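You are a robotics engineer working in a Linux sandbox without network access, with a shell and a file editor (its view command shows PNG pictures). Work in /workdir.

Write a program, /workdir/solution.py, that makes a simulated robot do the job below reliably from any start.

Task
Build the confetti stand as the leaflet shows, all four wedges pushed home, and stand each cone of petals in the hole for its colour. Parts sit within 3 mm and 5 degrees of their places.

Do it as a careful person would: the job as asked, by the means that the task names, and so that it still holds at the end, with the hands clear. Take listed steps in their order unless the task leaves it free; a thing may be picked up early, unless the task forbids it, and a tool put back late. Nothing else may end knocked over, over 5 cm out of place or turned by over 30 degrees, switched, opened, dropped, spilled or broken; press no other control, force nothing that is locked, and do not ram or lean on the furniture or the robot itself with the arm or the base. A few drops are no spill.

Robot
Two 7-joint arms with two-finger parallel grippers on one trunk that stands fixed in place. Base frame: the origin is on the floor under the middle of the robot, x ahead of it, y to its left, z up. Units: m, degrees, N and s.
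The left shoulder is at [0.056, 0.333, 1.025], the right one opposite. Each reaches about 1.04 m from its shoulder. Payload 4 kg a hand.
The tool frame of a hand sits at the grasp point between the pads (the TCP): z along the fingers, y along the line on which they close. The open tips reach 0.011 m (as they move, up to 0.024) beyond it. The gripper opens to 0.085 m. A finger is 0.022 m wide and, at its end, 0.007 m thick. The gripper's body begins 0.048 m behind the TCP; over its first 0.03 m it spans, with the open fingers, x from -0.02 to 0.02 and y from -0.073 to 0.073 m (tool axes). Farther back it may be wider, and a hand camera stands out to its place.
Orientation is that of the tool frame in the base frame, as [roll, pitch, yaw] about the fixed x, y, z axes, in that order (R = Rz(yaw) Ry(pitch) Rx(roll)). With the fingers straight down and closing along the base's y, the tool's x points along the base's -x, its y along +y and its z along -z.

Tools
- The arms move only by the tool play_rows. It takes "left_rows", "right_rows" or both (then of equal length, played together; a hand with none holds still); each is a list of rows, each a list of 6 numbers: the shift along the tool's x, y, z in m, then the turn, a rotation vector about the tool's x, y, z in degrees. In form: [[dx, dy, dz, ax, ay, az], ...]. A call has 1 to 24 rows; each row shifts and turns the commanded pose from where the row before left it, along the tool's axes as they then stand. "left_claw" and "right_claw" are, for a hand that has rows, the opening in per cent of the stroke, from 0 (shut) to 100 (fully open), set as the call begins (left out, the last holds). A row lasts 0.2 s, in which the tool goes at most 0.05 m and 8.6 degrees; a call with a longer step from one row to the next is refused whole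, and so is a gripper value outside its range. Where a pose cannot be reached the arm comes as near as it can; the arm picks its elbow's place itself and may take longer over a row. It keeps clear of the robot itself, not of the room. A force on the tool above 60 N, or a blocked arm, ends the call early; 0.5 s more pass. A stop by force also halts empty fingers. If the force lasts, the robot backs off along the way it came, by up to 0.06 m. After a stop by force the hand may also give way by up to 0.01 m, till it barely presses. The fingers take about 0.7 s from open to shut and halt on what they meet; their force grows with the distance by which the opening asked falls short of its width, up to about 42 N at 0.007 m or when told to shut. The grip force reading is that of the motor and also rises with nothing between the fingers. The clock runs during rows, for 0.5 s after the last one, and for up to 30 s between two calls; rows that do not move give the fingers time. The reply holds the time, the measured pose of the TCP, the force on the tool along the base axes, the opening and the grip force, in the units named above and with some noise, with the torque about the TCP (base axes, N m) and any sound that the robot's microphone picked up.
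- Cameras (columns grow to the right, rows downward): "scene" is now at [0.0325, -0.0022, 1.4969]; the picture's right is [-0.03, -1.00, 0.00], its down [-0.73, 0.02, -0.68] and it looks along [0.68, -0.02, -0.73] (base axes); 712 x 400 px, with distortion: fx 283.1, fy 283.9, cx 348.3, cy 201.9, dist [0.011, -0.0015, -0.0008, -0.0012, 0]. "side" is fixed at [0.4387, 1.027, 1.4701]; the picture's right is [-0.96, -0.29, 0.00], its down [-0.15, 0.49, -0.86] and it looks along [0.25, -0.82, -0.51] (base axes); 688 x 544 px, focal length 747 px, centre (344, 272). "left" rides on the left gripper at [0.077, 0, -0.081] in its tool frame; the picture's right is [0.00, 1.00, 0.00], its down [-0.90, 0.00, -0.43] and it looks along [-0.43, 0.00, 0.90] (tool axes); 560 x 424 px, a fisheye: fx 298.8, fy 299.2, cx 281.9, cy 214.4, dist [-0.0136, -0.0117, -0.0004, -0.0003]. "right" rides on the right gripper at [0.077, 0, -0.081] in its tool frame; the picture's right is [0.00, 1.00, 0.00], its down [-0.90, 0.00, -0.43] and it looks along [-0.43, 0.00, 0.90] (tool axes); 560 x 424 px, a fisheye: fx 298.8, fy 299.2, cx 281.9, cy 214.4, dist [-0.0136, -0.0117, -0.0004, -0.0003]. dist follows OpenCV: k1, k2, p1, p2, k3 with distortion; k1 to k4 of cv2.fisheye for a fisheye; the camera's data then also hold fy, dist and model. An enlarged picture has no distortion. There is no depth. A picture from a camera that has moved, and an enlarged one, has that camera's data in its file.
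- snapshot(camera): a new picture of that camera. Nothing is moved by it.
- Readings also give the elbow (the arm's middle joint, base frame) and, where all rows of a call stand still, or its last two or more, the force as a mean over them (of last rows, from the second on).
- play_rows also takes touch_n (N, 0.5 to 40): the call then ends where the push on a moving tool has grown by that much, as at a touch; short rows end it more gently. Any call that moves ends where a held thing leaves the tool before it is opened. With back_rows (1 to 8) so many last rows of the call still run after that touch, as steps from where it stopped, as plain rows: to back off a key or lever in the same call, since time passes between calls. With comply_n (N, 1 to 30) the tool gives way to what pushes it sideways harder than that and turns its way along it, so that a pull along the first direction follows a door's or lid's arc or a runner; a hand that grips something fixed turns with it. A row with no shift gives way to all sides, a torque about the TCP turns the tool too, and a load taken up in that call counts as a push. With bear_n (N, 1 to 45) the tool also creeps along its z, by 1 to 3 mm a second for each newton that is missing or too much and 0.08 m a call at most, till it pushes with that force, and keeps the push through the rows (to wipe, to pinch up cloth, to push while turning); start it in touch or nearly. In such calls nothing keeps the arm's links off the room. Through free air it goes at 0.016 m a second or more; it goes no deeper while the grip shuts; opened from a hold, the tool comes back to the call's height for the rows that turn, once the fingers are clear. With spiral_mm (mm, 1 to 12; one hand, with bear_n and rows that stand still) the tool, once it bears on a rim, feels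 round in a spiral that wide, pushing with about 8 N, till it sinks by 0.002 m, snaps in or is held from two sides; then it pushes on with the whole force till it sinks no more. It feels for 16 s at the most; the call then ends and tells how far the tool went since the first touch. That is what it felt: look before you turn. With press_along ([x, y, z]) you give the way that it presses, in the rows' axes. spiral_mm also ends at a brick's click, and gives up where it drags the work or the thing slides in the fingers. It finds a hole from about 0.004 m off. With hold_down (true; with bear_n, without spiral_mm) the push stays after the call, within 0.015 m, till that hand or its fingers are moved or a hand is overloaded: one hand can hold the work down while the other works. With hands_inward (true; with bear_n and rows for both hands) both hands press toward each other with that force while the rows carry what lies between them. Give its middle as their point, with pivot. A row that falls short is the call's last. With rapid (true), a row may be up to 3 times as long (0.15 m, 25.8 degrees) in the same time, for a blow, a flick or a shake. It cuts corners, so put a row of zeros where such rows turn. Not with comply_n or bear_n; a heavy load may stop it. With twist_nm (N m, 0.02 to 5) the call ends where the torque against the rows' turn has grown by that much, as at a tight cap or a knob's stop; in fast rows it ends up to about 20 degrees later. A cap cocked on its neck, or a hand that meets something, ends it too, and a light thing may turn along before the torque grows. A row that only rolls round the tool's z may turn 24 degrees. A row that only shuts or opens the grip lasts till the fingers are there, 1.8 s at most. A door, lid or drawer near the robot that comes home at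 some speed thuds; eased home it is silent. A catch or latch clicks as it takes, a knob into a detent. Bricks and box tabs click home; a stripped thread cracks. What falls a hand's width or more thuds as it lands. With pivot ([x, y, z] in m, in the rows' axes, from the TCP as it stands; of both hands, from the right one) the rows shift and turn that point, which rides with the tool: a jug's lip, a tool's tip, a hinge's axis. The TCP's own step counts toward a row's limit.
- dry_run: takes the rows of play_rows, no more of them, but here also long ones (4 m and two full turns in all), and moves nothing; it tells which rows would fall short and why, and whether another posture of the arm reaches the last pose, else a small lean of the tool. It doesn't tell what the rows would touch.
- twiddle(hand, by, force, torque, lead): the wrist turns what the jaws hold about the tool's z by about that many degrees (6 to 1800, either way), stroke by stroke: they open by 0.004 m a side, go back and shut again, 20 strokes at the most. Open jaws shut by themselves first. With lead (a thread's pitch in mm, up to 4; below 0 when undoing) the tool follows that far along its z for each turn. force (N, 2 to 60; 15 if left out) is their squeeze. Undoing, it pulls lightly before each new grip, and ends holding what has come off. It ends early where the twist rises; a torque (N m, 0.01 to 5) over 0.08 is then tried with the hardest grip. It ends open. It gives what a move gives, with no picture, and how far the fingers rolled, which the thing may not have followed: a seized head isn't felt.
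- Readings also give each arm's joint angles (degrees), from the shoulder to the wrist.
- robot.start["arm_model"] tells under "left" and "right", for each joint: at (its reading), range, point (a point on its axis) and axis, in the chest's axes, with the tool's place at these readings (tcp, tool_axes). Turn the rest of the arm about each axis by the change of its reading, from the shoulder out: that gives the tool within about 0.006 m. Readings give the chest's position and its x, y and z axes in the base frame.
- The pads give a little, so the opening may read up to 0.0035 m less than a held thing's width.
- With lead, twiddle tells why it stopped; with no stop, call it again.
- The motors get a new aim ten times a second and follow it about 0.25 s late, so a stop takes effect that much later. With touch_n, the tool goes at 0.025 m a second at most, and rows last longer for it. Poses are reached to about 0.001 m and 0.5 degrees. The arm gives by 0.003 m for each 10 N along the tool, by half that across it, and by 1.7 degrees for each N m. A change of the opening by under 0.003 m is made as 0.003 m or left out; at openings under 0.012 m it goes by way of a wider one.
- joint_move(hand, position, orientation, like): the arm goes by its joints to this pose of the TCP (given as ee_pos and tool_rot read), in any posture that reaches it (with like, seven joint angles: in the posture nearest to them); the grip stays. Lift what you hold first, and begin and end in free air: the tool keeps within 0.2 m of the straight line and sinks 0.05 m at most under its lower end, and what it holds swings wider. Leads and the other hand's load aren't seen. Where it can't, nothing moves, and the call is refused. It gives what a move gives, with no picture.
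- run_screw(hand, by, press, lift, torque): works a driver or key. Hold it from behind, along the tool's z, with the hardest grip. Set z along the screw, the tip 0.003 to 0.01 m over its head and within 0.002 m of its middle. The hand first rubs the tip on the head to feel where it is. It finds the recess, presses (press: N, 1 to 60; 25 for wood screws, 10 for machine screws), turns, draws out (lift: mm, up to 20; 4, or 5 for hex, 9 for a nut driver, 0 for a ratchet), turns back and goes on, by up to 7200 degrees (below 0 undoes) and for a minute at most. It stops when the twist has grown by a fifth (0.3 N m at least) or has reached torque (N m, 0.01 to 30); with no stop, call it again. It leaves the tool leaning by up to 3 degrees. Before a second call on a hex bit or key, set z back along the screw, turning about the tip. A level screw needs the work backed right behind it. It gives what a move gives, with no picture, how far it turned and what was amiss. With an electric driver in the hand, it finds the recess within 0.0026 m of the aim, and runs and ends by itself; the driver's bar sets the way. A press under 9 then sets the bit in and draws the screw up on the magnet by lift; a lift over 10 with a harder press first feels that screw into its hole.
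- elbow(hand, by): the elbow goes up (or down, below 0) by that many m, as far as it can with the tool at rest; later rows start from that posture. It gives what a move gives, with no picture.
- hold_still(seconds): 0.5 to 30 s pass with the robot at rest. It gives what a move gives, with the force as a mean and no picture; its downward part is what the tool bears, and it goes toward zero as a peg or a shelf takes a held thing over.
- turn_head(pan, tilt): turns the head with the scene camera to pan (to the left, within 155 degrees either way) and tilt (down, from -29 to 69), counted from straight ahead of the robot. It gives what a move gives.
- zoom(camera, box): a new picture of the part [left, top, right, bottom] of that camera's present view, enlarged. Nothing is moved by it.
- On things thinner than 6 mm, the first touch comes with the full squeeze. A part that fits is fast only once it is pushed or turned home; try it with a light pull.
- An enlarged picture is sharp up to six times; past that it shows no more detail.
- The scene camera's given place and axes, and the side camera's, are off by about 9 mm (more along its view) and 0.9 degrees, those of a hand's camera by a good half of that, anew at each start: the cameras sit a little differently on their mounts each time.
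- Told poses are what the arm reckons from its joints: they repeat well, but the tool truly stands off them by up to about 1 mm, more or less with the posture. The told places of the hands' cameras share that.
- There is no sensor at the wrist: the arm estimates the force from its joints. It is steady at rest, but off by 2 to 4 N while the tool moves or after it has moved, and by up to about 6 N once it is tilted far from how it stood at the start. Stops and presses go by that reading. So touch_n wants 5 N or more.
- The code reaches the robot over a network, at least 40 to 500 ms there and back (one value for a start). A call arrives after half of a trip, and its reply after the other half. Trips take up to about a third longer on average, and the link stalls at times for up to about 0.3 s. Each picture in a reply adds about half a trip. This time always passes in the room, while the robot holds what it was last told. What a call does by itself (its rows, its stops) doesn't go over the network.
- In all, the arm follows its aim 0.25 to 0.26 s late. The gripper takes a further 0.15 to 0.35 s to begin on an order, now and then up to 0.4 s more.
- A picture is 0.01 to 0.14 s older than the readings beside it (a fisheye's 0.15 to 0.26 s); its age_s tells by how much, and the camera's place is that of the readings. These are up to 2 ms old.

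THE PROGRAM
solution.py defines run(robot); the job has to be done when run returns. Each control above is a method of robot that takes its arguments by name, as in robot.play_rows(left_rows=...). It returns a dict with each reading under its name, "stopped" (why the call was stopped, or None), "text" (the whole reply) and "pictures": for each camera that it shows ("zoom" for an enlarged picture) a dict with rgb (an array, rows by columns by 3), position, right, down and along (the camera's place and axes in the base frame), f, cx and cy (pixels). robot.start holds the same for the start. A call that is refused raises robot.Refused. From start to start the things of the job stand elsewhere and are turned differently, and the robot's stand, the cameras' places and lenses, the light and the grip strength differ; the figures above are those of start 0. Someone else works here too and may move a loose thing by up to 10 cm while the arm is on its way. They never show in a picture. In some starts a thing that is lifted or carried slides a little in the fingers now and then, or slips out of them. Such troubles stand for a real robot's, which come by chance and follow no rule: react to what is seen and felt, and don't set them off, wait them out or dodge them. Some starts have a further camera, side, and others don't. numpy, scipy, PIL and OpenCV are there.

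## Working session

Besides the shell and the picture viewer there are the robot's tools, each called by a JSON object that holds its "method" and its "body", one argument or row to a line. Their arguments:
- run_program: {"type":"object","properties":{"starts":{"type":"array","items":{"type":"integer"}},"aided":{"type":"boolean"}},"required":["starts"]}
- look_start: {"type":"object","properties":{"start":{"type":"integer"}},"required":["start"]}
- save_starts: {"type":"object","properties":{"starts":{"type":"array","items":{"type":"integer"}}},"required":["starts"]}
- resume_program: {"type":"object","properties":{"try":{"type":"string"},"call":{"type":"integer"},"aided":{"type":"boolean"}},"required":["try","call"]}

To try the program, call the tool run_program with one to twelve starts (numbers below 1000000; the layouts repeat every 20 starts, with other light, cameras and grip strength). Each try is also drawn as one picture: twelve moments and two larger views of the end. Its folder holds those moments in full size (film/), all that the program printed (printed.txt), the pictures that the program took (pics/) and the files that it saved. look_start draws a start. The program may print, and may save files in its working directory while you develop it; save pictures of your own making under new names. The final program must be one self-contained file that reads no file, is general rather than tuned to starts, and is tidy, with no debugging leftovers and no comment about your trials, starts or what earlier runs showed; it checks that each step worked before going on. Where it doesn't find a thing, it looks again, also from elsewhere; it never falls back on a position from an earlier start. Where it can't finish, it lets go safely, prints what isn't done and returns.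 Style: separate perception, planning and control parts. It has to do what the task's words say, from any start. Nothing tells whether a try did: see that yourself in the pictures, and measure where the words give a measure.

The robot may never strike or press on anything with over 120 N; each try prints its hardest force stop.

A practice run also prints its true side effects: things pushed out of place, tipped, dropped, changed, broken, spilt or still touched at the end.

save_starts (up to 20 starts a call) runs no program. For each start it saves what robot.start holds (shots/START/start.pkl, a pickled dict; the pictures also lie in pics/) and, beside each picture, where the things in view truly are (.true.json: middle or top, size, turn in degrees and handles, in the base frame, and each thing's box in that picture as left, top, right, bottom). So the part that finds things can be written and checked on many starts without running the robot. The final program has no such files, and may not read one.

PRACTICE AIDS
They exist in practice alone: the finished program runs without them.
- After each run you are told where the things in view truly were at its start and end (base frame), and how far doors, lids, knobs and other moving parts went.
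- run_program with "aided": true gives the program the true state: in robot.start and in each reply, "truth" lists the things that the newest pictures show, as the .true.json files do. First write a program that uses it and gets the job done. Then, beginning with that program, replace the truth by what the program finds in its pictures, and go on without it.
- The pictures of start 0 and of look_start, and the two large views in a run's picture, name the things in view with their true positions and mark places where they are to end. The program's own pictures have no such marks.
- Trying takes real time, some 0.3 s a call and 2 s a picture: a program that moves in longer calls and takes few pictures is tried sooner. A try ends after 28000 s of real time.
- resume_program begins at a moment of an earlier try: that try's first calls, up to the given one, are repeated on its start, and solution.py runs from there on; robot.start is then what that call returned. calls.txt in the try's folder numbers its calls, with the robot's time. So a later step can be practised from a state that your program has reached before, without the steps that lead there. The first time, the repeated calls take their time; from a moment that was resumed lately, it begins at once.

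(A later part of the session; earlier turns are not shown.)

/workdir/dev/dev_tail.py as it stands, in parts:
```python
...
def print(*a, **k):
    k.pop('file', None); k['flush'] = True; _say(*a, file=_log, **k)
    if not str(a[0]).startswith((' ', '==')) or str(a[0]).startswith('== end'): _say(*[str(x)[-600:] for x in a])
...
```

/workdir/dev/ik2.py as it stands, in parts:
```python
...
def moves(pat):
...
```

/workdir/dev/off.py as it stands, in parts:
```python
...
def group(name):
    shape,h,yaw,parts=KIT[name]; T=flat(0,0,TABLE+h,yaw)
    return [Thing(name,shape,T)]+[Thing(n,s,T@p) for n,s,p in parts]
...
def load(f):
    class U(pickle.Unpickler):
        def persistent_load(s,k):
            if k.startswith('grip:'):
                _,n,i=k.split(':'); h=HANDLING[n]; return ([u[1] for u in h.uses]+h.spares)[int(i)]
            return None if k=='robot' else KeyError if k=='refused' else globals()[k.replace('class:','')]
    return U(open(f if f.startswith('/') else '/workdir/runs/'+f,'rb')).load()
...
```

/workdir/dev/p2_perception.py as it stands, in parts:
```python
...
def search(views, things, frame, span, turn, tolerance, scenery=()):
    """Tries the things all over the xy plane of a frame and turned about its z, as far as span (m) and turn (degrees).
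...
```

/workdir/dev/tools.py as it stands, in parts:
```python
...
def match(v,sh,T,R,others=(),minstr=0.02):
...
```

```bash
cd /workdir; dev/lg 021_start11 596 660 330; echo; dev/lg 021_start15 560 622 330
```

```text
 MEASURE #596 ['s', 'l'] base:0.90/163 side:0.84/152 side:0.82/172 rail:0.95/469 shelf:0.88/215 shelf:0.67/375 wedge:0.85/123 wedge:0.94/200 wedge:0.77/67 wedge:0.91/91 cone:0.92/283[0.4 0.1 -1. 0.4 1.5 -0.1]
== cone 3 from the right on the lower shelf at call 596 t=1202 real=1400
 PICK cone ('left', array([-2.6, 4.5, 6.1, 132.4, -76.4, 48.2]), array([712.9, 427.8, 857. , -0.4, 0.1, -1.1])) (0s)
 #597 t=1210 l n=18 {'claw': 62.4} p=[712. 431.8 910.4] F=[1.2 1.8 1.3] gap=53.2/0.1 q=[-31 54 -10 61 145 -67 -79] 
 MEASURE #599 ['s', 'l'] tray:0.85/225[1.3 0.1 0. 0. -0. -0.1] cone:0.83/132[1.1 0.2 0. 0.2 -0. -0.1]
 #600 t=1213 l n=3 p=[710.1 431.1 893.] F=[1.4 1.9 2.] gap=53.2/0.1 q=[-31 55 -10 62 144 -66 -77] 
 #601 t=1216 l n=9 {'touch_n': 10} p=[710.3 431.1 862.9] F=[1.5 1.2 1.6] gap=53.2/0.0 q=[-31 57 -10 64 143 -63 -75] 
 #602 t=1218 l n=1 {'claw': 48.0} p=[710.3 431. 863.2] F=[1.4 1.1 1.] gap=41.5/0.5 q=[-31 57 -10 64 143 -63 -75] 
 #603 t=1222 l n=15 p=[710.5 431.1 963.9] F=[0.7 1.4 0.4] gap=41.5/0.6 q=[-30 50 -8 57 144 -73 -83] 
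 #604 t=1226 l n=13 p=[716.6 219.7 1024.3] F=[1.1 1.3 2.7] gap=41.5/0.4 q=[-12 40 -10 68 145 -60 -100] 
 #605 t=1229 l n=13 p=[754.9 -0.8 989.9] F=[0.8 1.4 2.6] gap=41.5/0.2 q=[12 48 -5 57 148 -50 -119] 
 MEASURE #607 ['s', 'l'] cone:0.96/194[0.2 0.7 0.6 -0.9 3.4 0.3] shelf:0.70/376
 #608 t=1232 l n=2 p=[754.1 0.9 978.2] F=[2.2 1.1 1.5] gap=41.5/1.0 q=[12 47 -6 62 148 -43 -115] 
 #609 t=1236 l n=13 p=[755.4 -0. 887.9] F=[0.8 1.7 2.6] gap=41.5/0.9 q=[10 53 -12 68 146 -32 -108] 
 #610 t=1237 l n=1 {'claw': 55.3} p=[755.5 0.1 888.2] F=[1. 1.7 2.5] gap=47.3/0.0 q=[10 53 -11 68 146 -32 -108] 
 #611 t=1239 l n=6 p=[755.9 0.1 938.2] F=[0.6 1.4 0.9] gap=47.3/0.0 q=[12 50 -8 65 146 -38 -112] 
 MEASURE #613 ['s', 'l'] base:0.91/175 side:0.90/184 side:0.86/172 rail:0.99/441 shelf:0.78/217 shelf:0.69/334 wedge:0.84/124 wedge:0.93/199 wedge:0.97/29 wedge:0.95/174 cone:0.93/273[0.5 0. -1. 0.7 2.4 -0.1]
== cone 4 from the right on the lower shelf at call 613 t=1239 real=1438
 PICK cone ('left', array([-3.1, 5.3, 5.1, 125. , -72.1, 58.3]), array([711.6, 355.7, 856.8, 0.2, -0.1, -1.2])) (0s)
 #614 t=1246 l n=13 {'claw': 62.4} p=[708.4 359.9 911.5] F=[0.6 1.7 1.1] gap=53.2/0.0 q=[-36 53 -24 74 142 -55 -74] 
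 MEASURE #616 ['s', 'l'] tray:0.84/251 cone:0.97/205[-0.5 -0.3 0.1 -0.1 0.1 0.1] cone:0.76/129
 #617 t=1249 l n=3 p=[707.5 359.9 894.] F=[2.1 1.4 1.1] gap=53.2/0.1 q=[-36 55 -24 74 141 -54 -72] 
 #618 t=1252 l n=9 {'touch_n': 10} p=[707.7 359.5 863.8] F=[2.1 1. 2.1] gap=53.2/0.0 q=[-36 58 -23 75 140 -52 -69] 
 #619 t=1254 l n=1 {'claw': 48.0} p=[707.6 359.3 864.] F=[2. 1.3 1.8] gap=41.5/0.3 q=[-36 58 -23 75 140 -52 -69] 
 #620 t=1257 l n=15 p=[708.6 358.9 964.5] F=[0.7 1.6 0.9] gap=41.3/0.0 q=[-35 49 -23 71 142 -60 -79] 
 #621 t=1263 l n=24 p=[755.7 49. 988.5] F=[2.1 0.8 1.1] gap=41.3/0.0 q=[-2 47 -18 70 140 -39 -102] 
 MEASURE #623 ['s', 'l'] cone:0.47/362[1.4 -2.3 -17.9 9. 4. -0.4] shelf:0.68/363
 #624 t=1268 l n=4 p=[752.8 54.6 993.] F=[2.2 1.9 1.8] gap=41.3/0.1 q=[-12 50 -32 77 128 -31 -84] 
 #625 t=1271 l n=13 p=[752.3 54.9 904.] F=[2. 2.8 2.4] gap=41.3/0.1 q=[-16 60 -39 80 126 -22 -71] 
 #626 t=1273 l n=1 {'claw': 55.3} p=[752.2 55. 903.9] F=[1.9 2.8 2.3] gap=47.3/0.1 q=[-16 60 -39 80 126 -22 -71] 
 #627 t=1275 l n=6 p=[751.8 55.5 953.8] F=[3.2 1.7 1.2] gap=47.3/0.0 q=[-14 54 -36 79 128 -27 -78] 
 MEASURE #629 ['s', 'l'] base:0.83/168 side:0.88/183 side:0.84/147 rail:0.99/498 shelf:0.69/159 shelf:0.81/325 wedge:0.82/81[0.2 -0.4 0.1 0. 0. -0.] wedge:0.89/96 wedge:0.93/173 cone:0.14/296[0.3 -0.1 -0.6 -0.7 0.7 -0.]
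cone 4 from the right on the lower shelf: the cone does not sit in its place
 #630 t=1280 l n=6 p=[725.9 101. 983.7] F=[1.4 2. 1.4] gap=47.3/0.1 q=[-20 48 -36 85 127 -31 -77] 
 #631 t=1286 l n=24 p=[540.4 459.2 1069.6] F=[-0.9 0. 2.1] gap=47.3/0.1 q=[26 24 65 87 149 -72 -138] 
 #632 t=1300 joint l n=0 p=[539.6 459.5 1069.5] F=[0.1 0.5 3.4] gap=47.3/0.1 q=[-17 16 2 86 -6 65 20] 
 REFIND carrier True (2s)
 REFIND base True (8s)
 REFIND rack True (5s)
 REFIND holder True (2s)
 REFIND tray True (2s)
 REFIND leaflet True (3s)
 #640 t=1319 l n=15 p=[649.8 43.8 1090.1] F=[0.1 1. 2.9] gap=47.3/0.1 q=[31 34 -2 57 14 70 -35] 
 FALLEN 3 cone 0.21 [741.8 34.5 881. -1.7 2.5 -2.5] ['scene', 'left'] (1s)
 FALLEN 4 cone 0.36 [845.5 -11.6 882.3 -0.3 1.3 -0.8] ['scene', 'left'] (15s)
 SEEK cone False (21s)
 RECOVERED cone?[758.8 44.3 881.3 -0.7 0.7 0.1] moved 0
 PICK None (0s)
 PICK_TO_PASS None (0s)
cone 4 from the right on the lower shelf: the part is not to be seen
 #642 t=1339 l n=12 p=[542.1 461.2 1068.1] F=[0.9 0.8 1.7] gap=47.3/0.0 q=[-18 16 2 86 -6 64 21] 
 #643 t=1341 l n=3 p=[540.1 459.5 1070.2] F=[-0.1 0.7 1.] gap=47.3/0.0 q=[-17 15 2 86 -5 64 20] 
 REFIND carrier True (2s)
 REFIND base True (7s)
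 REFIND rack True (5s)
 REFIND holder True (2s)
 REFIND tray True (2s)
 REFIND leaflet True (3s)
 #651 t=1360 l n=15 p=[647. 42.8 1086.9] F=[0.4 -0.2 0.8] gap=47.3/0.0 q=[31 34 -2 57 14 70 -35] 
 FALLEN 5 cone 0.21 [740.8 34.2 881.1 -3.4 4.2 -12.8] ['scene', 'left'] (1s)
 FALLEN 6 cone 0.49 [838.6 96.4 896. -0.9 4.6 -23.5] ['scene', 'left'] (14s)
 SEEK cone True (32s)
 RECOVERED cone[835.1 95.4 903.8 -1.6 7.6 -22.7] moved 95
 PICK cone None (1s)
 PICK_TO_PASS cone None (0s)
cone 4 from the right on the lower shelf: the hands can't get at the part
 #655 t=1381 l n=12 p=[539.7 460.5 1069.2] F=[0.5 1.6 2.2] gap=47.3/0.0 q=[-17 16 2 86 -6 65 21] 
 REFIND carrier True (2s)
 REFIND base True (8s)
 REFIND rack True (5s)
 REFIND holder True (2s)
 REFIND tray True (2s)
 REFIND leaflet True (3s)

 MEASURE #560 ['s', 'l'] base:0.86/114[0.7 0.3 0.1 -0. -0. -0.1] side:0.94/179[0.8 -0.2 0. 0. -0. -0.2] rail:0.95/442[0.7 0.2 -0.1 -0.1 -0.1 -0.2] shelf:0.61/176[0.9 0.2 -0.1 0.1 -0.1 -0.2] shelf:0.80/303[0.8 0.2 0.4 -0.2 0.1 -0.1] wedge:0.95/170[-0.8 0.1 0. -0. 0. -0.1] cone:0.94/259[1.4 -0.2 -2.5 2.1 2. -0.3]
== cone 5 from the right on the lower shelf at call 560 t=916 real=1172
 PICK cone ('left', array([-2.6, 4.5, 6.1, 132.4, -76.4, 48.2]), array([787.3, 345.4, 856.9, 0.3, 0. , -7.4])) (0s)
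 #561 t=922 l n=18 {'claw': 62.4} p=[784.5 349.4 911.] F=[0. 0.8 -1.1] gap=52.8/0.0 q=[-8 64 33 42 110 -86 -78] 
 MEASURE #563 ['s', 'l'] tray:0.70/242[0.2 0.5 0. 0. -0. -0.1] cone:0.93/208[-0.2 -0.2 0.2 0. 0. -0.1]
 #564 t=924 l n=2 p=[784.1 348.3 895.4] F=[0.9 -0.8 -0.3] gap=52.8/0.1 q=[-7 65 33 43 110 -85 -77] 
 #565 t=926 l n=9 {'touch_n': 10} p=[783.9 349.4 864.6] F=[-0.5 -0.1 -0.5] gap=52.8/0.1 q=[-7 67 33 45 109 -83 -74] 
 #566 t=928 l n=1 {'claw': 48.0} p=[783.9 349.3 864.7] F=[-0.6 -0.4 -0.3] gap=41.2/0.9 q=[-7 67 33 45 109 -83 -74] 
 #567 t=931 l n=15 p=[784. 349.3 964.8] F=[-0.7 0.6 -0.9] gap=41.2/0.4 q=[-8 62 34 36 111 -91 -84] 
 #568 t=936 l n=20 p=[753.4 78.1 990.8] F=[-0.2 2.4 0.7] gap=41.2/0.8 q=[22 50 36 60 111 -70 -94] 
 MEASURE #570 ['s', 'l'] cone:0.84/205[-0.7 0.6 -0.7 -1.1 2.2 0.1] shelf:0.81/265[-1.2 -0.2 0. 0.1 -0. 0.]
 #571 t=938 l n=2 p=[753. 78.3 980.1] F=[-0.5 0.3 0.4] gap=41.2/1.5 q=[24 49 36 63 110 -67 -91] 
 #572 t=942 l n=13 p=[753.3 77.6 890.1] F=[-0.2 0.6 0.6] gap=41.2/1.0 q=[23 55 33 69 105 -60 -81] 
 #573 t=943 l n=1 {'claw': 55.3} p=[753.1 78. 890.5] F=[-0.1 0.5 -0.2] gap=47.1/0.0 q=[23 54 33 70 105 -60 -81] 
 #574 t=944 l n=6 p=[753.1 77.8 941.4] F=[-0.4 -0.8 -1.3] gap=47.1/0.1 q=[23 51 35 67 108 -63 -86] 
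 MEASURE #576 ['s', 'l'] base:0.97/117[1.4 0.3 -0. 0. 0. 0.] side:0.91/335[1. 0.3 -0. -0. -0. 0.] rail:0.99/465[1.1 0.2 -0.1 0. 0.1 0.] shelf:0.60/194[1. 0.1 -0.1 -0.2 -0.1 0.1] shelf:0.84/239[1.2 0.3 -0.1 -0.3 0.1 0.1] wedge:0.95/307[-1. -0.3 0.1 0. 0. -0.1] cone:0.94/17[1.4 0.3 0. -0. 0. 0.] cone:1.00/34[1.1 0.3 -0. -0. 0. 0.]
cone 5 from the right on the lower shelf: the cone does not sit in its place
 #577 t=948 l n=6 p=[734. 112.1 986.5] F=[-1.5 -0.4 -0.3] gap=47.1/0.1 q=[22 45 36 70 111 -67 -86] 
 #578 t=951 l n=11 p=[539.6 459.7 1071.3] F=[0.6 -0.3 -1.] gap=47.1/0.2 q=[29 26 72 87 145 -74 -134] 
 #579 t=969 joint l n=0 p=[540.2 459.8 1070.] F=[-0.5 1.6 -0.5] gap=47.1/0.0 q=[-15 15 4 86 -6 65 21] 
 REFIND carrier True (1s)
 REFIND base True (8s)
 REFIND rack True (5s)
 REFIND holder True (2s)
 REFIND tray True (2s)
 REFIND leaflet True (2s)
 #587 t=984 l n=14 p=[642.5 75.7 1089.] F=[-0.6 -0.6 -1.7] gap=47.1/0.0 q=[28 30 -1 62 12 67 -32] 
 FALLEN 1 cone 0.74 [756.7 74.4 880.1 1.1 1.4 -1.2] ['scene', 'left'] (0s)
 SEEK cone True (6s)
 RECOVERED
 MEASURE #591 ['s'] base:0.99/96[0.4 0.3 0. 0. 0. 0.2] side:0.97/183 rail:1.00/376[0.5 0.1 0. 0. -0.1 0.1] shelf:0.72/282[0.5 -0. -0. -0.1 -0.1 0.2] shelf:0.88/156[0.5 0.2 0. 0.1 0. 0.1] wedge:0.95/176 cone:0.95/205[-5.2 -1.3 3.4 1.5 1.2 0.]
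cone 5 from the right on the lower shelf: the cone does not sit in its place
 #592 t=989 l n=11 p=[540.9 460.7 1070.1] F=[0.2 0.4 -1.3] gap=47.1/0.0 q=[-16 15 3 86 -7 64 22] 
 REFIND carrier True (1s)
 REFIND base True (8s)
 REFIND rack True (5s)
 REFIND holder True (2s)
 REFIND tray True (2s)
 REFIND leaflet True (2s)
 #600 t=1005 l n=14 p=[639.2 74.6 1087.3] F=[0. 3. -0.9] gap=47.1/0.0 q=[29 30 -1 63 13 67 -32] 
 FALLEN 2 cone 0.75 [750.4 73.6 885.4 1. 1.2 -24.] ['scene', 'left'] (0s)
 SEEK cone True (7s)
 RECOVERED
 PICK cone ('left', array([-5.3, 4.5, 4. , 132.4, -48.2, 76.4]), array([750.5, 73.4, 885.3, 1.2, 1.2, -10.7])) (0s)
 #604 t=1010 l n=13 {'claw': 62.4} p=[747.9 76.4 939.4] F=[-0.6 0.9 -0.3] gap=53.2/0.1 q=[-24 60 -58 88 18 6 39] 
 MEASURE #606 ['s', 'l'] cone:0.95/263[-0.2 -0.1 -0.1 0. -0. -2.1]
 #607 t=1011 l n=3 p=[752.2 79.1 916.6] F=[-2.1 1.2 0.1] gap=53.2/0.1 q=[-26 65 -60 86 20 9 42] 
 #608 t=1014 l n=9 {'touch_n': 10} p=[751.2 79.7 886.8] F=[-0.3 1.8 -0.1] gap=53.2/0.1 q=[-25 68 -59 86 22 6 43] 
 #609 t=1015 l n=1 {'claw': 48.0} p=[751.1 79.8 886.7] F=[-0.6 1.7 -0.1] gap=41.6/0.4 q=[-25 68 -59 86 22 6 43] 
 #610 t=1019 l n=15 p=[751.1 79.9 986.9] F=[-1.8 0.4 -1.1] gap=41.6/1.0 q=[-26 59 -62 83 18 16 39] 
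 #611 t=1020 l n=5 p=[756. 80.8 984.] F=[-2.1 0.4 -0.1] gap=41.6/0.9 q=[-23 53 -54 90 15 2 32] 
 MEASURE #613 ['s', 'l'] cone:0.87/336[5.4 1. -4.9 0.1 -0.3 0.] shelf:0.73/335[-0.8 -0. 0. 0.2 -0. -0.1]
 #614 t=1022 l n=2 p=[749.7 79.5 978.5] F=[-0.9 1.5 0.5] gap=41.6/0.4 q=[-22 53 -53 91 15 0 32] 
 #615 t=1026 l n=13 p=[749.2 79.1 889.6] F=[-0.1 0.5 0.5] gap=41.6/0.8 q=[-21 61 -49 94 18 -8 34] 
 #616 t=1027 l n=1 {'claw': 55.3} p=[749.2 79.1 889.6] F=[-0.4 0.5 0.7] gap=47.1/0.0 q=[-21 61 -49 94 18 -8 34] 
 #617 t=1028 l n=6 p=[749.7 78.9 940.1] F=[0.4 -1. -2.4] gap=47.1/0.0 q=[-21 56 -51 92 16 -3 32] 
 MEASURE #619 ['s', 'l'] base:0.99/119[1.4 0.3 -0. 0. 0. 0.2] side:0.91/237[1.1 0.4 -0.1 -0. -0. 0.2] rail:1.00/489[1.3 0.1 -0.1 -0. 0.1 0.1] shelf:0.65/169[1.4 0.4 -0.1 -0. -0.1 0.1] shelf:0.85/257[1.1 0. -0. -0. 0.2 0.2] wedge:0.94/247[-0.8 -0.2 0. 0. 0. 0.3] cone:0.88/17[1.6 0.4 0. -0. 0. 0.2] cone:1.00/35[1.3 0.4 -0. 0. 0. 0
 #620 t=1033 l n=12 p=[538.9 459.8 1071.1] F=[1.4 1.8 -1.4] gap=47.1/0.1 q=[-42 18 -33 85 8 65 9] 
 #621 t=1036 joint l n=0 p=[540.1 460.1 1069.8] F=[-0.4 0.9 -1.1] gap=47.1/0.0 q=[-18 16 1 86 -5 65 20] 
 MEASURE #622 ['s'] base:0.76/193[-0.6 -0.3 0. -0. -0. -0.2] side:0.85/184 side:0.88/186[-1.1 -0.7 0. 0. -0. -0.2] rail:0.97/358 shelf:0.82/159[-0.6 -0.1 -0.1 0. 0. -0.1] shelf:0.72/163 wedge:0.93/176[-1.2 -0.5 -0. 0. -0. -0.2] wedge:0.91/171[-1.5 -0.6 -0. 0. -0. -0.2] wedge:0.92/202[0.5 0.4 -0. 0.1 0. -0.1] wedge:0.92/172 sign:
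The stand is built and filled.
 STATE carrier[566.9, -35.8, 740.0, -0.0, 0.0, -0.9] shelf[813.4, -25.7, 897.7, -0.1, -0.3, -4.3] shelf[748.6, -21.4, 858.1, -0.0, 0.2, -4.3] base[784.5, -24.1, 762.4, 0.0, -0.0, -4.2] rack[782.6, -278.4, 740.1, 0.0, 0.0, -0.1] side[792.7, 111.1, 762.8, 0.0, -0.1, -4.2] side[772.2, -158.3, 763.0, -0.0, 0.0, -4.2] holder[726.5, -
== end t=1036 calls=622 real=1308 left: 0
```

View /workdir/runs/021_start11/m0623.jpg

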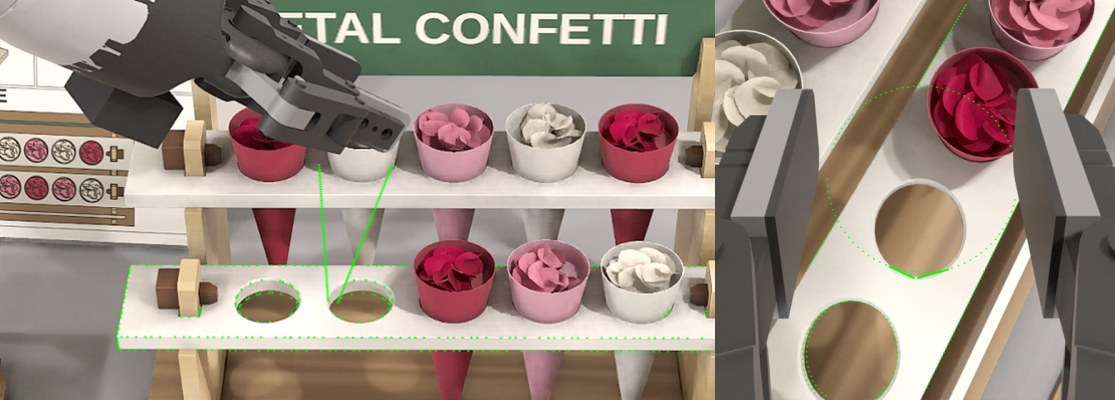

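View /workdir/runs/021_start11/f0004.jpg

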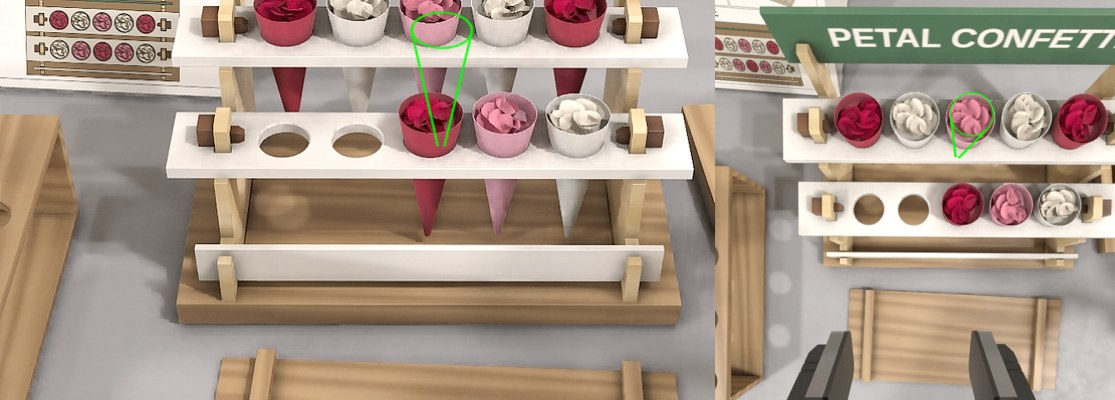

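View /workdir/runs/021_start11/film.png

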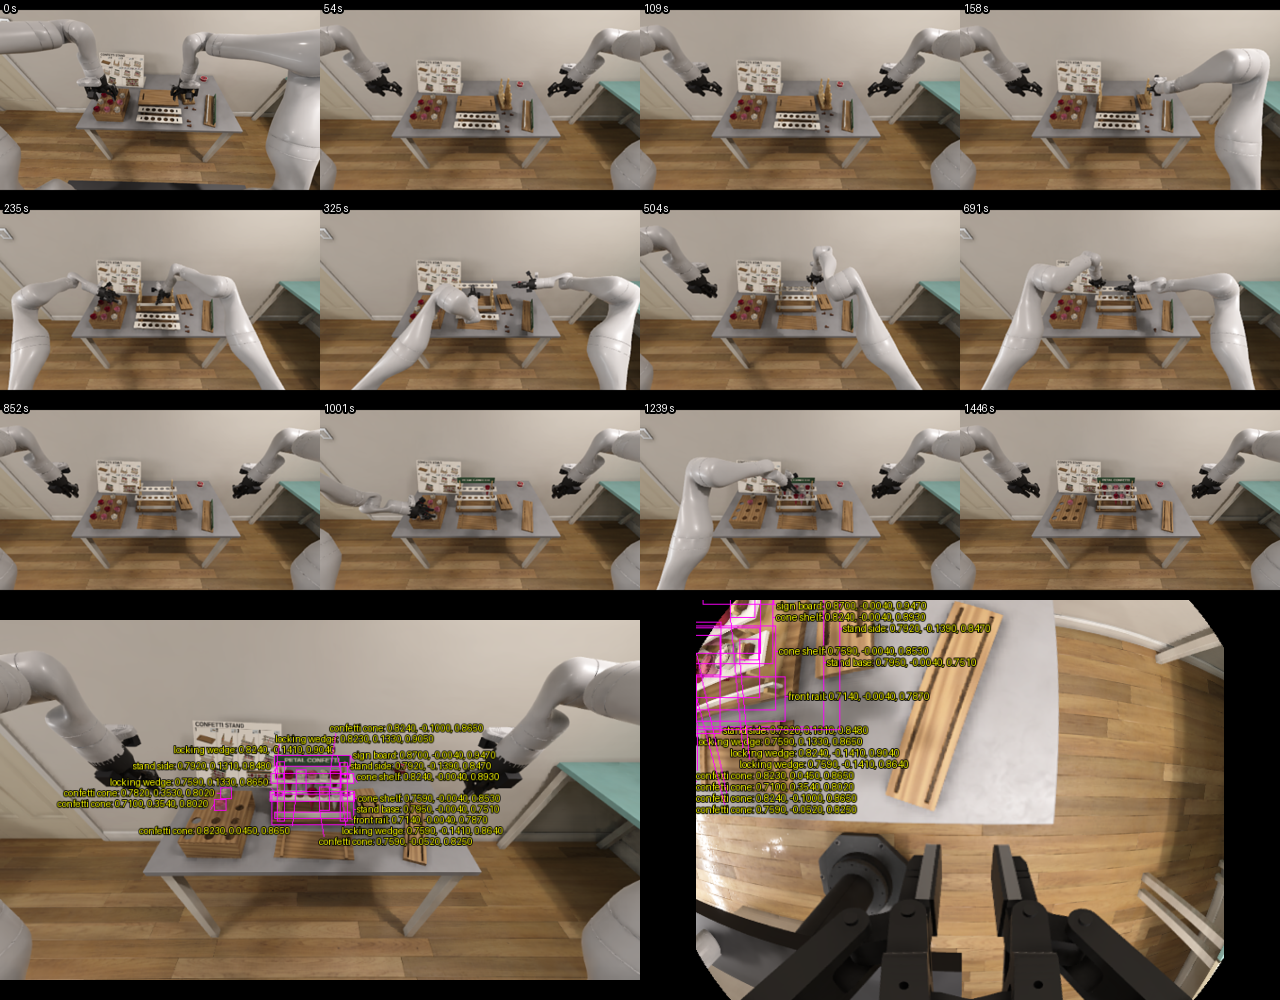

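```bash
cd /workdir; for r in runs/020_start* runs/021_start* runs/019_start* runs/018_start0; do python3 - $r <<'E'
import sys,re
L=[l for l in open(sys.argv[1]+'/log.txt') if re.match(r'\s+#\d+',l)]
out=[]
for i,l in enumerate(L):
    if "claw': 48.0}" in l and 'left' in l:
        g=lambda l:re.search(r'gap=([\d.]+/[-\d.]+)',l).group(1)
        out.append(g(L[i-1]).split('/')[0]+'>'+g(l)+'>'+g(L[i+1]))
if out: print(sys.argv[1][5:],' '.join(out))
E
done; grep -l "crush\|spoil" runs/*/printed.txt runs/*/*.txt 2>/dev/null | head; grep -h "claw': 4[5-7]\.[0-9]" runs/01[0-8]*/log.txt | cut -c1-220 | head -20
```

```text
021_start10 53.6>41.6/1.5>41.6/1.9 52.8>41.6/0.8>41.6/0.8 53.2>41.3/0.2>41.6/0.1 53.2>41.6/0.3>41.6/0.5 53.6>41.3/1.5>41.3/1.6 52.8>41.6/1.2>41.6/0.9 53.2>41.6/1.2>41.6/0.7 53.6>41.6/1.9>41.6/2.0 52.8>41.3/1.1>41.3/1.1 53.2>41.6/0.2>41.6/0.3
021_start11 53.6>41.3/1.5>41.5/0.7 53.2>41.5/0.8>41.5/0.3 53.6>41.3/1.4>41.3/1.0 52.8>41.5/0.9>41.5/0.4 53.2>41.5/0.1>41.5/0.1 53.6>41.5/0.0>41.5/0.2 53.6>41.3/1.4>41.5/1.7 53.2>41.5/0.5>41.5/0.6 53.2>41.5/0.3>41.3/0.0
021_start12 52.9>41.8/0.5>41.8/0.7 53.3>41.8/0.4>41.8/0.3 53.6>41.0/0.7>41.0/0.7 52.9>41.8/1.1>41.8/0.6 53.3>41.8/0.1>41.8/0.2 53.3>41.8/0.7>41.8/0.6 53.6>41.8/1.5>41.8/1.2 53.3>41.8/0.4>41.8/0.4 53.3>41.8/0.2>41.8/0.1 53.6>41.0/1.7>41.0/0.9
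021_start13 53.6>41.6/1.4>41.6/1.3 53.2>41.6/0.5>41.6/1.1 53.2>41.6/0.8>41.6/0.1 53.6>41.6/0.4>41.6/0.2 53.6>41.2/0.6>41.2/1.3 52.8>41.6/0.2>41.6/0.9 53.2>41.6/0.8>41.6/0.2 53.6>41.6/1.9>41.6/1.3 52.8>41.2/0.7>41.2/0.2 53.2>41.2/0.4>41.6/0.5
021_start14 53.6>41.6/1.9>41.6/1.4 53.1>41.6/1.0>41.6/1.4 53.1>41.3/0.7>41.6/0.0 53.1>41.6/0.6>41.6/0.7 53.6>41.3/1.4>41.3/1.9 52.8>41.6/1.8>41.6/0.6 53.1>41.6/0.7>41.6/0.4 53.1>41.6/0.3>41.6/0.0 53.6>41.3/2.0>41.3/1.3 52.8>41.3/0.5>41.3/0.4
021_start15 53.6>41.6/1.9>41.6/1.8 53.2>41.6/1.3>41.6/1.1 53.2>41.6/0.6>41.6/0.7 53.2>41.6/0.4>41.6/0.8 53.6>41.2/1.3>41.2/1.5 52.8>41.6/1.0>41.6/1.3 53.2>41.6/0.5>41.6/0.0 53.2>41.6/0.7>41.6/0.3 53.6>41.2/1.8>41.2/1.3 52.8>41.2/0.9>41.2/0.4 53.2>41.6/0.4>41.6/1.0
019_start1 53.6>41.5/0.2>41.5/0.1 53.6>41.5/2.1>41.5/1.8
019_start3 53.2>41.6/0.3>41.6/0.5 53.7>41.3/1.2>41.3/1.1 52.9>41.3/1.3>41.3/0.4 53.2>41.6/1.1>41.6/0.4
  #280 t=442 play_ r n=1 {'right_claw': 47.1} p=[ 794.8 -160.   928.6] F=[ 0.4 -1.   0.7] M=[ 0.22 -0.02  0.  ] gap=39.6/0.0 q=[ 32  48  30  71 -24  32   0]  
  #328 t=522 play_ r n=1 {'right_claw': 47.1} p=[ 730.  -159.8  887.7] F=[ 1.  -0.1  0.4] M=[0.04 0.15 0.05] gap=40.0/0.1 q=[ 37  44  30  89 -28  19   4]  
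```

```bash
cd /workdir; python3 - <<'E'
import pickle
t,e=pickle.load(open('runs/021_start11/tr0683.pkl','rb'))
for x in t:
    if 'cone' in x['name'] and 'shelf' not in x['name']: print({k:v for k,v in x.items() if k!='box'})
E
ls dev; cat runs/021_start11/calls.txt | sed -n 617,622p | cut -c1-400
```

```text
{'name': 'confetti cone', 'centre': [0.823, 0.045, 0.865], 'size': [0.042, 0.042, 0.11], 'yaw': -90.0, 'tilt': 1, 'foot_top_z': [0.81, 0.921]}
{'name': 'confetti cone', 'centre': [0.71, 0.354, 0.802], 'size': [0.042, 0.042, 0.11], 'yaw': -39.0, 'tilt': 1, 'foot_top_z': [0.746, 0.857]}
{'name': 'confetti cone', 'centre': [0.824, -0.1, 0.865], 'size': [0.042, 0.042, 0.11], 'yaw': 9.0, 'tilt': 1, 'foot_top_z': [0.809, 0.92]}
{'name': 'confetti cone', 'centre': [0.759, -0.052, 0.825], 'size': [0.042, 0.042, 0.11], 'yaw': 59.0, 'tilt': 0, 'foot_top_z': [0.77, 0.881]}
{'name': 'confetti cone', 'centre': [0.782, 0.353, 0.802], 'size': [0.042, 0.042, 0.11], 'yaw': 109.0, 'tilt': 0, 'foot_top_z': [0.747, 0.857]}
build.sh
cal004.pkl
dev_tail.py
e1.py
e2.py
e3.py
e4.py
e5.py
e6.py
explib.py
g1.py
ik1.py
ik2.py
kin.py
lg
m1.py
m2.py
m3.py
m4.py
m5.py
m6.py
m7.py
mk.sh
mont.py
off.py
old
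old_p3_swing.py
p0_head.py
p1_solids.py
p2_perception.py
p2b_finding.py
p3_planning.py
p4_control.py
p5_bench.py
p6_job.py
reach.py
show.py
t1.py
t10.py
t11.py
t12.py
t13.py
t14.py
t15.py
t16.py
t17.py
t2.py
t3.py
t4.py
t5.py
t6.py
t7.py
t8.py
t9.py
t_hand.py
tools.py
617 1249.3 s play_rows
618 1252.0 s play_rows
619 1253.5 s play_rows
620 1257.3 s play_rows
621 1263.3 s play_rows
622 1263.7 s zoom
```

```bash
cd /workdir; grep -n "claw': 4[4-9]\.[0-9]" runs/01[0-8]*/log.txt runs/00*/log.txt 2>/dev/null | grep " l n=" | cut -c1-220 | head -30; grep -rl "41\.[0-9]" runs/00*/printed.txt 2>/dev/null | head; ls runs
```

```text
runs/004_start0/printed.txt
runs/005_start0/printed.txt
runs/006_start0/printed.txt
runs/007_start0/printed.txt
runs/008_start0/printed.txt
002_start0
003_start1
004_start0
005_start0
006_start0
007_start0
008_start0
009_start0
009_start1
009_start2
009_start3
010_start0
011_start0
012_start0
013_start0
014_start0
015_start0
016_start0
016_start5
017_start0
018_start0
019_start1
019_start2
019_start3
019_start4
020_start0
020_start2
020_start4
020_start5
020_start6
020_start7
020_start8
020_start9
021_start10
021_start11
021_start12
021_start13
021_start14
021_start15
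```

```bash
cd /workdir; grep -n "cone" dev/e*.py | cut -c1-200 | head -20; python3 - <<'E'
import pickle
f=open('runs/021_start11/moves.pkl','rb')
L=[]
try:
    while 1: L.append(pickle.load(f))
except EOFError: pass
for k,a,b in L:
    if k.get('left_claw') and abs(k['left_claw']-48)<.1: print(a['left_finger_gap'],b['left_finger_gap'],b['left_gripper_force'])
E
```

```text
dev/e4.py:15:        if i==1: x.zoom('left','cone1',[0.63,0.387,0.84],0.05)
dev/e4.py:17:    # cone grip
dev/e4.py:20:    x.zoom('left','cone_at',c,0.05)
dev/e4.py:22:        x.grip('left',g); still(x,0.5); x.zoom('left',f'cone_g{g}',c,0.05)
dev/e4.py:24:    x.zoom('left','cone_up',c+[0,0,0.12],0.08); x.zoom('scene','s_cone_up',c+[0,0,0.11],0.08); print(tr(x.state,'confetti cone'))
dev/e4.py:26:    x.zoom('scene','s_cone_back',c,0.08)
0.0536 0.0413 1.5
0.0532 0.0415 0.8
0.0536 0.0413 1.4
0.0528 0.0415 0.9
0.0532 0.0415 0.1
0.0536 0.0415 0.0
0.0536 0.0413 1.4
0.0532 0.0415 0.5
0.0532 0.0415 0.3
```

```bash
cd /workdir; sed -n 10,30p dev/e4.py | cut -c1-220; for r in 006 007 008; do grep -n -i "cone\|gap=4[0-5]\|gap=3[89]" runs/${r}_start0/printed.txt | cut -c1-260 | head -20; done
```

```text
    go2(x,'left',pose(tool_rot(0,20),[0.4,0.6,1.1])); go2(x,'right',pose(tool_rot(0,20),[0.4,-0.6,1.1]))
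    x.upd(robot.turn_head(pan=0,tilt=43)); x.snap('scene','scene')
    for n,p,hh in(('tray',[0.68,0.35,0.8],0.2),('rack',[0.74,-0.28,0.82],0.16),('holder',[0.7,-0.44,0.76],0.2),('carrier',[0.575,-0.02,0.76],0.2),('leaf',[0.98,0.3,0.85],0.25)): x.zoom('scene','s_'+n,p,hh)
    for i,(yaw,down) in enumerate([(0,80),(-40,50),(-80,55)]):
        go2(x,'left',x.aim([0.68,0.35,0.82],0.36,yaw,down)); still(x,1.5); x.zoom('left',f'tray{i}',[0.68,0.35,0.81],0.2)
        if i==1: x.zoom('left','cone1',[0.63,0.387,0.84],0.05)
    go2(x,'left',x.aim([0.98,0.3,0.85],0.42,0,35)); still(x,1.5); x.zoom('left','leaf',[0.98,0.3,0.85],0.28)
    # cone grip
    c=np.array([0.56,0.37,0.857]); R=tool_rot(-20,35); B=pose(R,c)@sh(z=-0.008)
    x.grip('left',56); go2(x,'left',sh(z=0.12)@B); x.move('left',B,step=0.015); still(x); x.move('left',B)
    x.zoom('left','cone_at',c,0.05)
    for g in (45,42,39): 
        x.grip('left',g); still(x,0.5); x.zoom('left',f'cone_g{g}',c,0.05)
    x.shift('left',[0,0,0.03],step=0.005); x.shift('left',[0,0,0.12],step=0.015); still(x)
    x.zoom('left','cone_up',c+[0,0,0.12],0.08); x.zoom('scene','s_cone_up',c+[0,0,0.11],0.08); print(tr(x.state,'confetti cone'))
    x.move('left',sh(z=0.002)@B,step=0.01); x.grip('left',56); x.shift('left',[0,0,0.15],step=0.03)
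    x.zoom('scene','s_cone_back',c,0.08)
    go2(x,'left',pose(tool_rot(0,20),[0.55,0.35,1.1]))
    for i,(p,d,yaw,down,hh) in enumerate([([0.7,-0.44,0.76],0.36,0,80,0.2),([0.7,-0.44,0.76],0.33,20,50,0.2),([0.74,-0.28,0.78],0.36,0,65,0.15),([0.575,-0.02,0.76],0.3,60,50,0.2),([0.575,-0.02,0.76],0.32,0,75,0.2)]):
        go2(x,'right',x.aim(p,d,yaw,down)); still(x,1.5); x.zoom('right',f'fix{i}',p,hh)
    # settling
```

```bash
cd /workdir; grep -l -i "cone" runs/00*/printed.txt runs/01[0-8]*/printed.txt; ls runs/007_start0 runs/008_start0 runs/006_start0 | head -80; grep -n "#.* l n=1 {'claw" <(dev/lg 018_start0) | tail -5
```

```text
runs/003_start1/printed.txt
runs/016_start5/printed.txt
runs/006_start0:
calls.txt
film
film.png
pics
printed.txt
solution.py
x_held1.pkl
x_held1.png
x_held1_front.pkl
x_held1_front.png
x_held1_post.pkl
x_held1_post.png
x_held1_t0.pkl
x_held1_t0.png
x_held1_t1.pkl
x_held1_t1.png
x_held1_up.pkl
x_held1_up.png
x_ins0.pkl
x_ins0.png
x_ins0r.pkl
x_ins0r.png
x_ins1.pkl
x_ins1.png
x_ins2.pkl
x_ins2.png
x_rail_held.pkl
x_rail_held.png
x_rail_pre.pkl
x_rail_pre.png
x_sign_held.pkl
x_sign_held.png
x_sign_pre.pkl
x_sign_pre.png

runs/007_start0:
calls.txt
film
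film.png
pics
printed.txt
solution.py
x_cone1.pkl
x_cone1.png
x_cone_at.pkl
x_cone_at.png
x_cone_g39.pkl
x_cone_g39.png
x_cone_g42.pkl
x_cone_g42.png
x_cone_g45.pkl
x_cone_g45.png
x_cone_up.pkl
x_cone_up.png
x_fix0.pkl
x_fix0.png
x_fix1.pkl
x_fix1.png
x_fix2.pkl
x_fix2.png
x_fix3.pkl
x_fix3.png
x_fix4.pkl
x_fix4.png
x_leaf.pkl
x_leaf.png
x_rail.pkl
x_rail.png
x_rail_end-1.pkl
x_rail_end-1.png
x_rail_end1.pkl
x_rail_end1.png
x_s_carrier.pkl
x_s_carrier.png
x_s_cone_back.pkl
x_s_cone_back.png
x_s_cone_up.pkl
x_s_cone_up.png
x_s_holder.pkl
```

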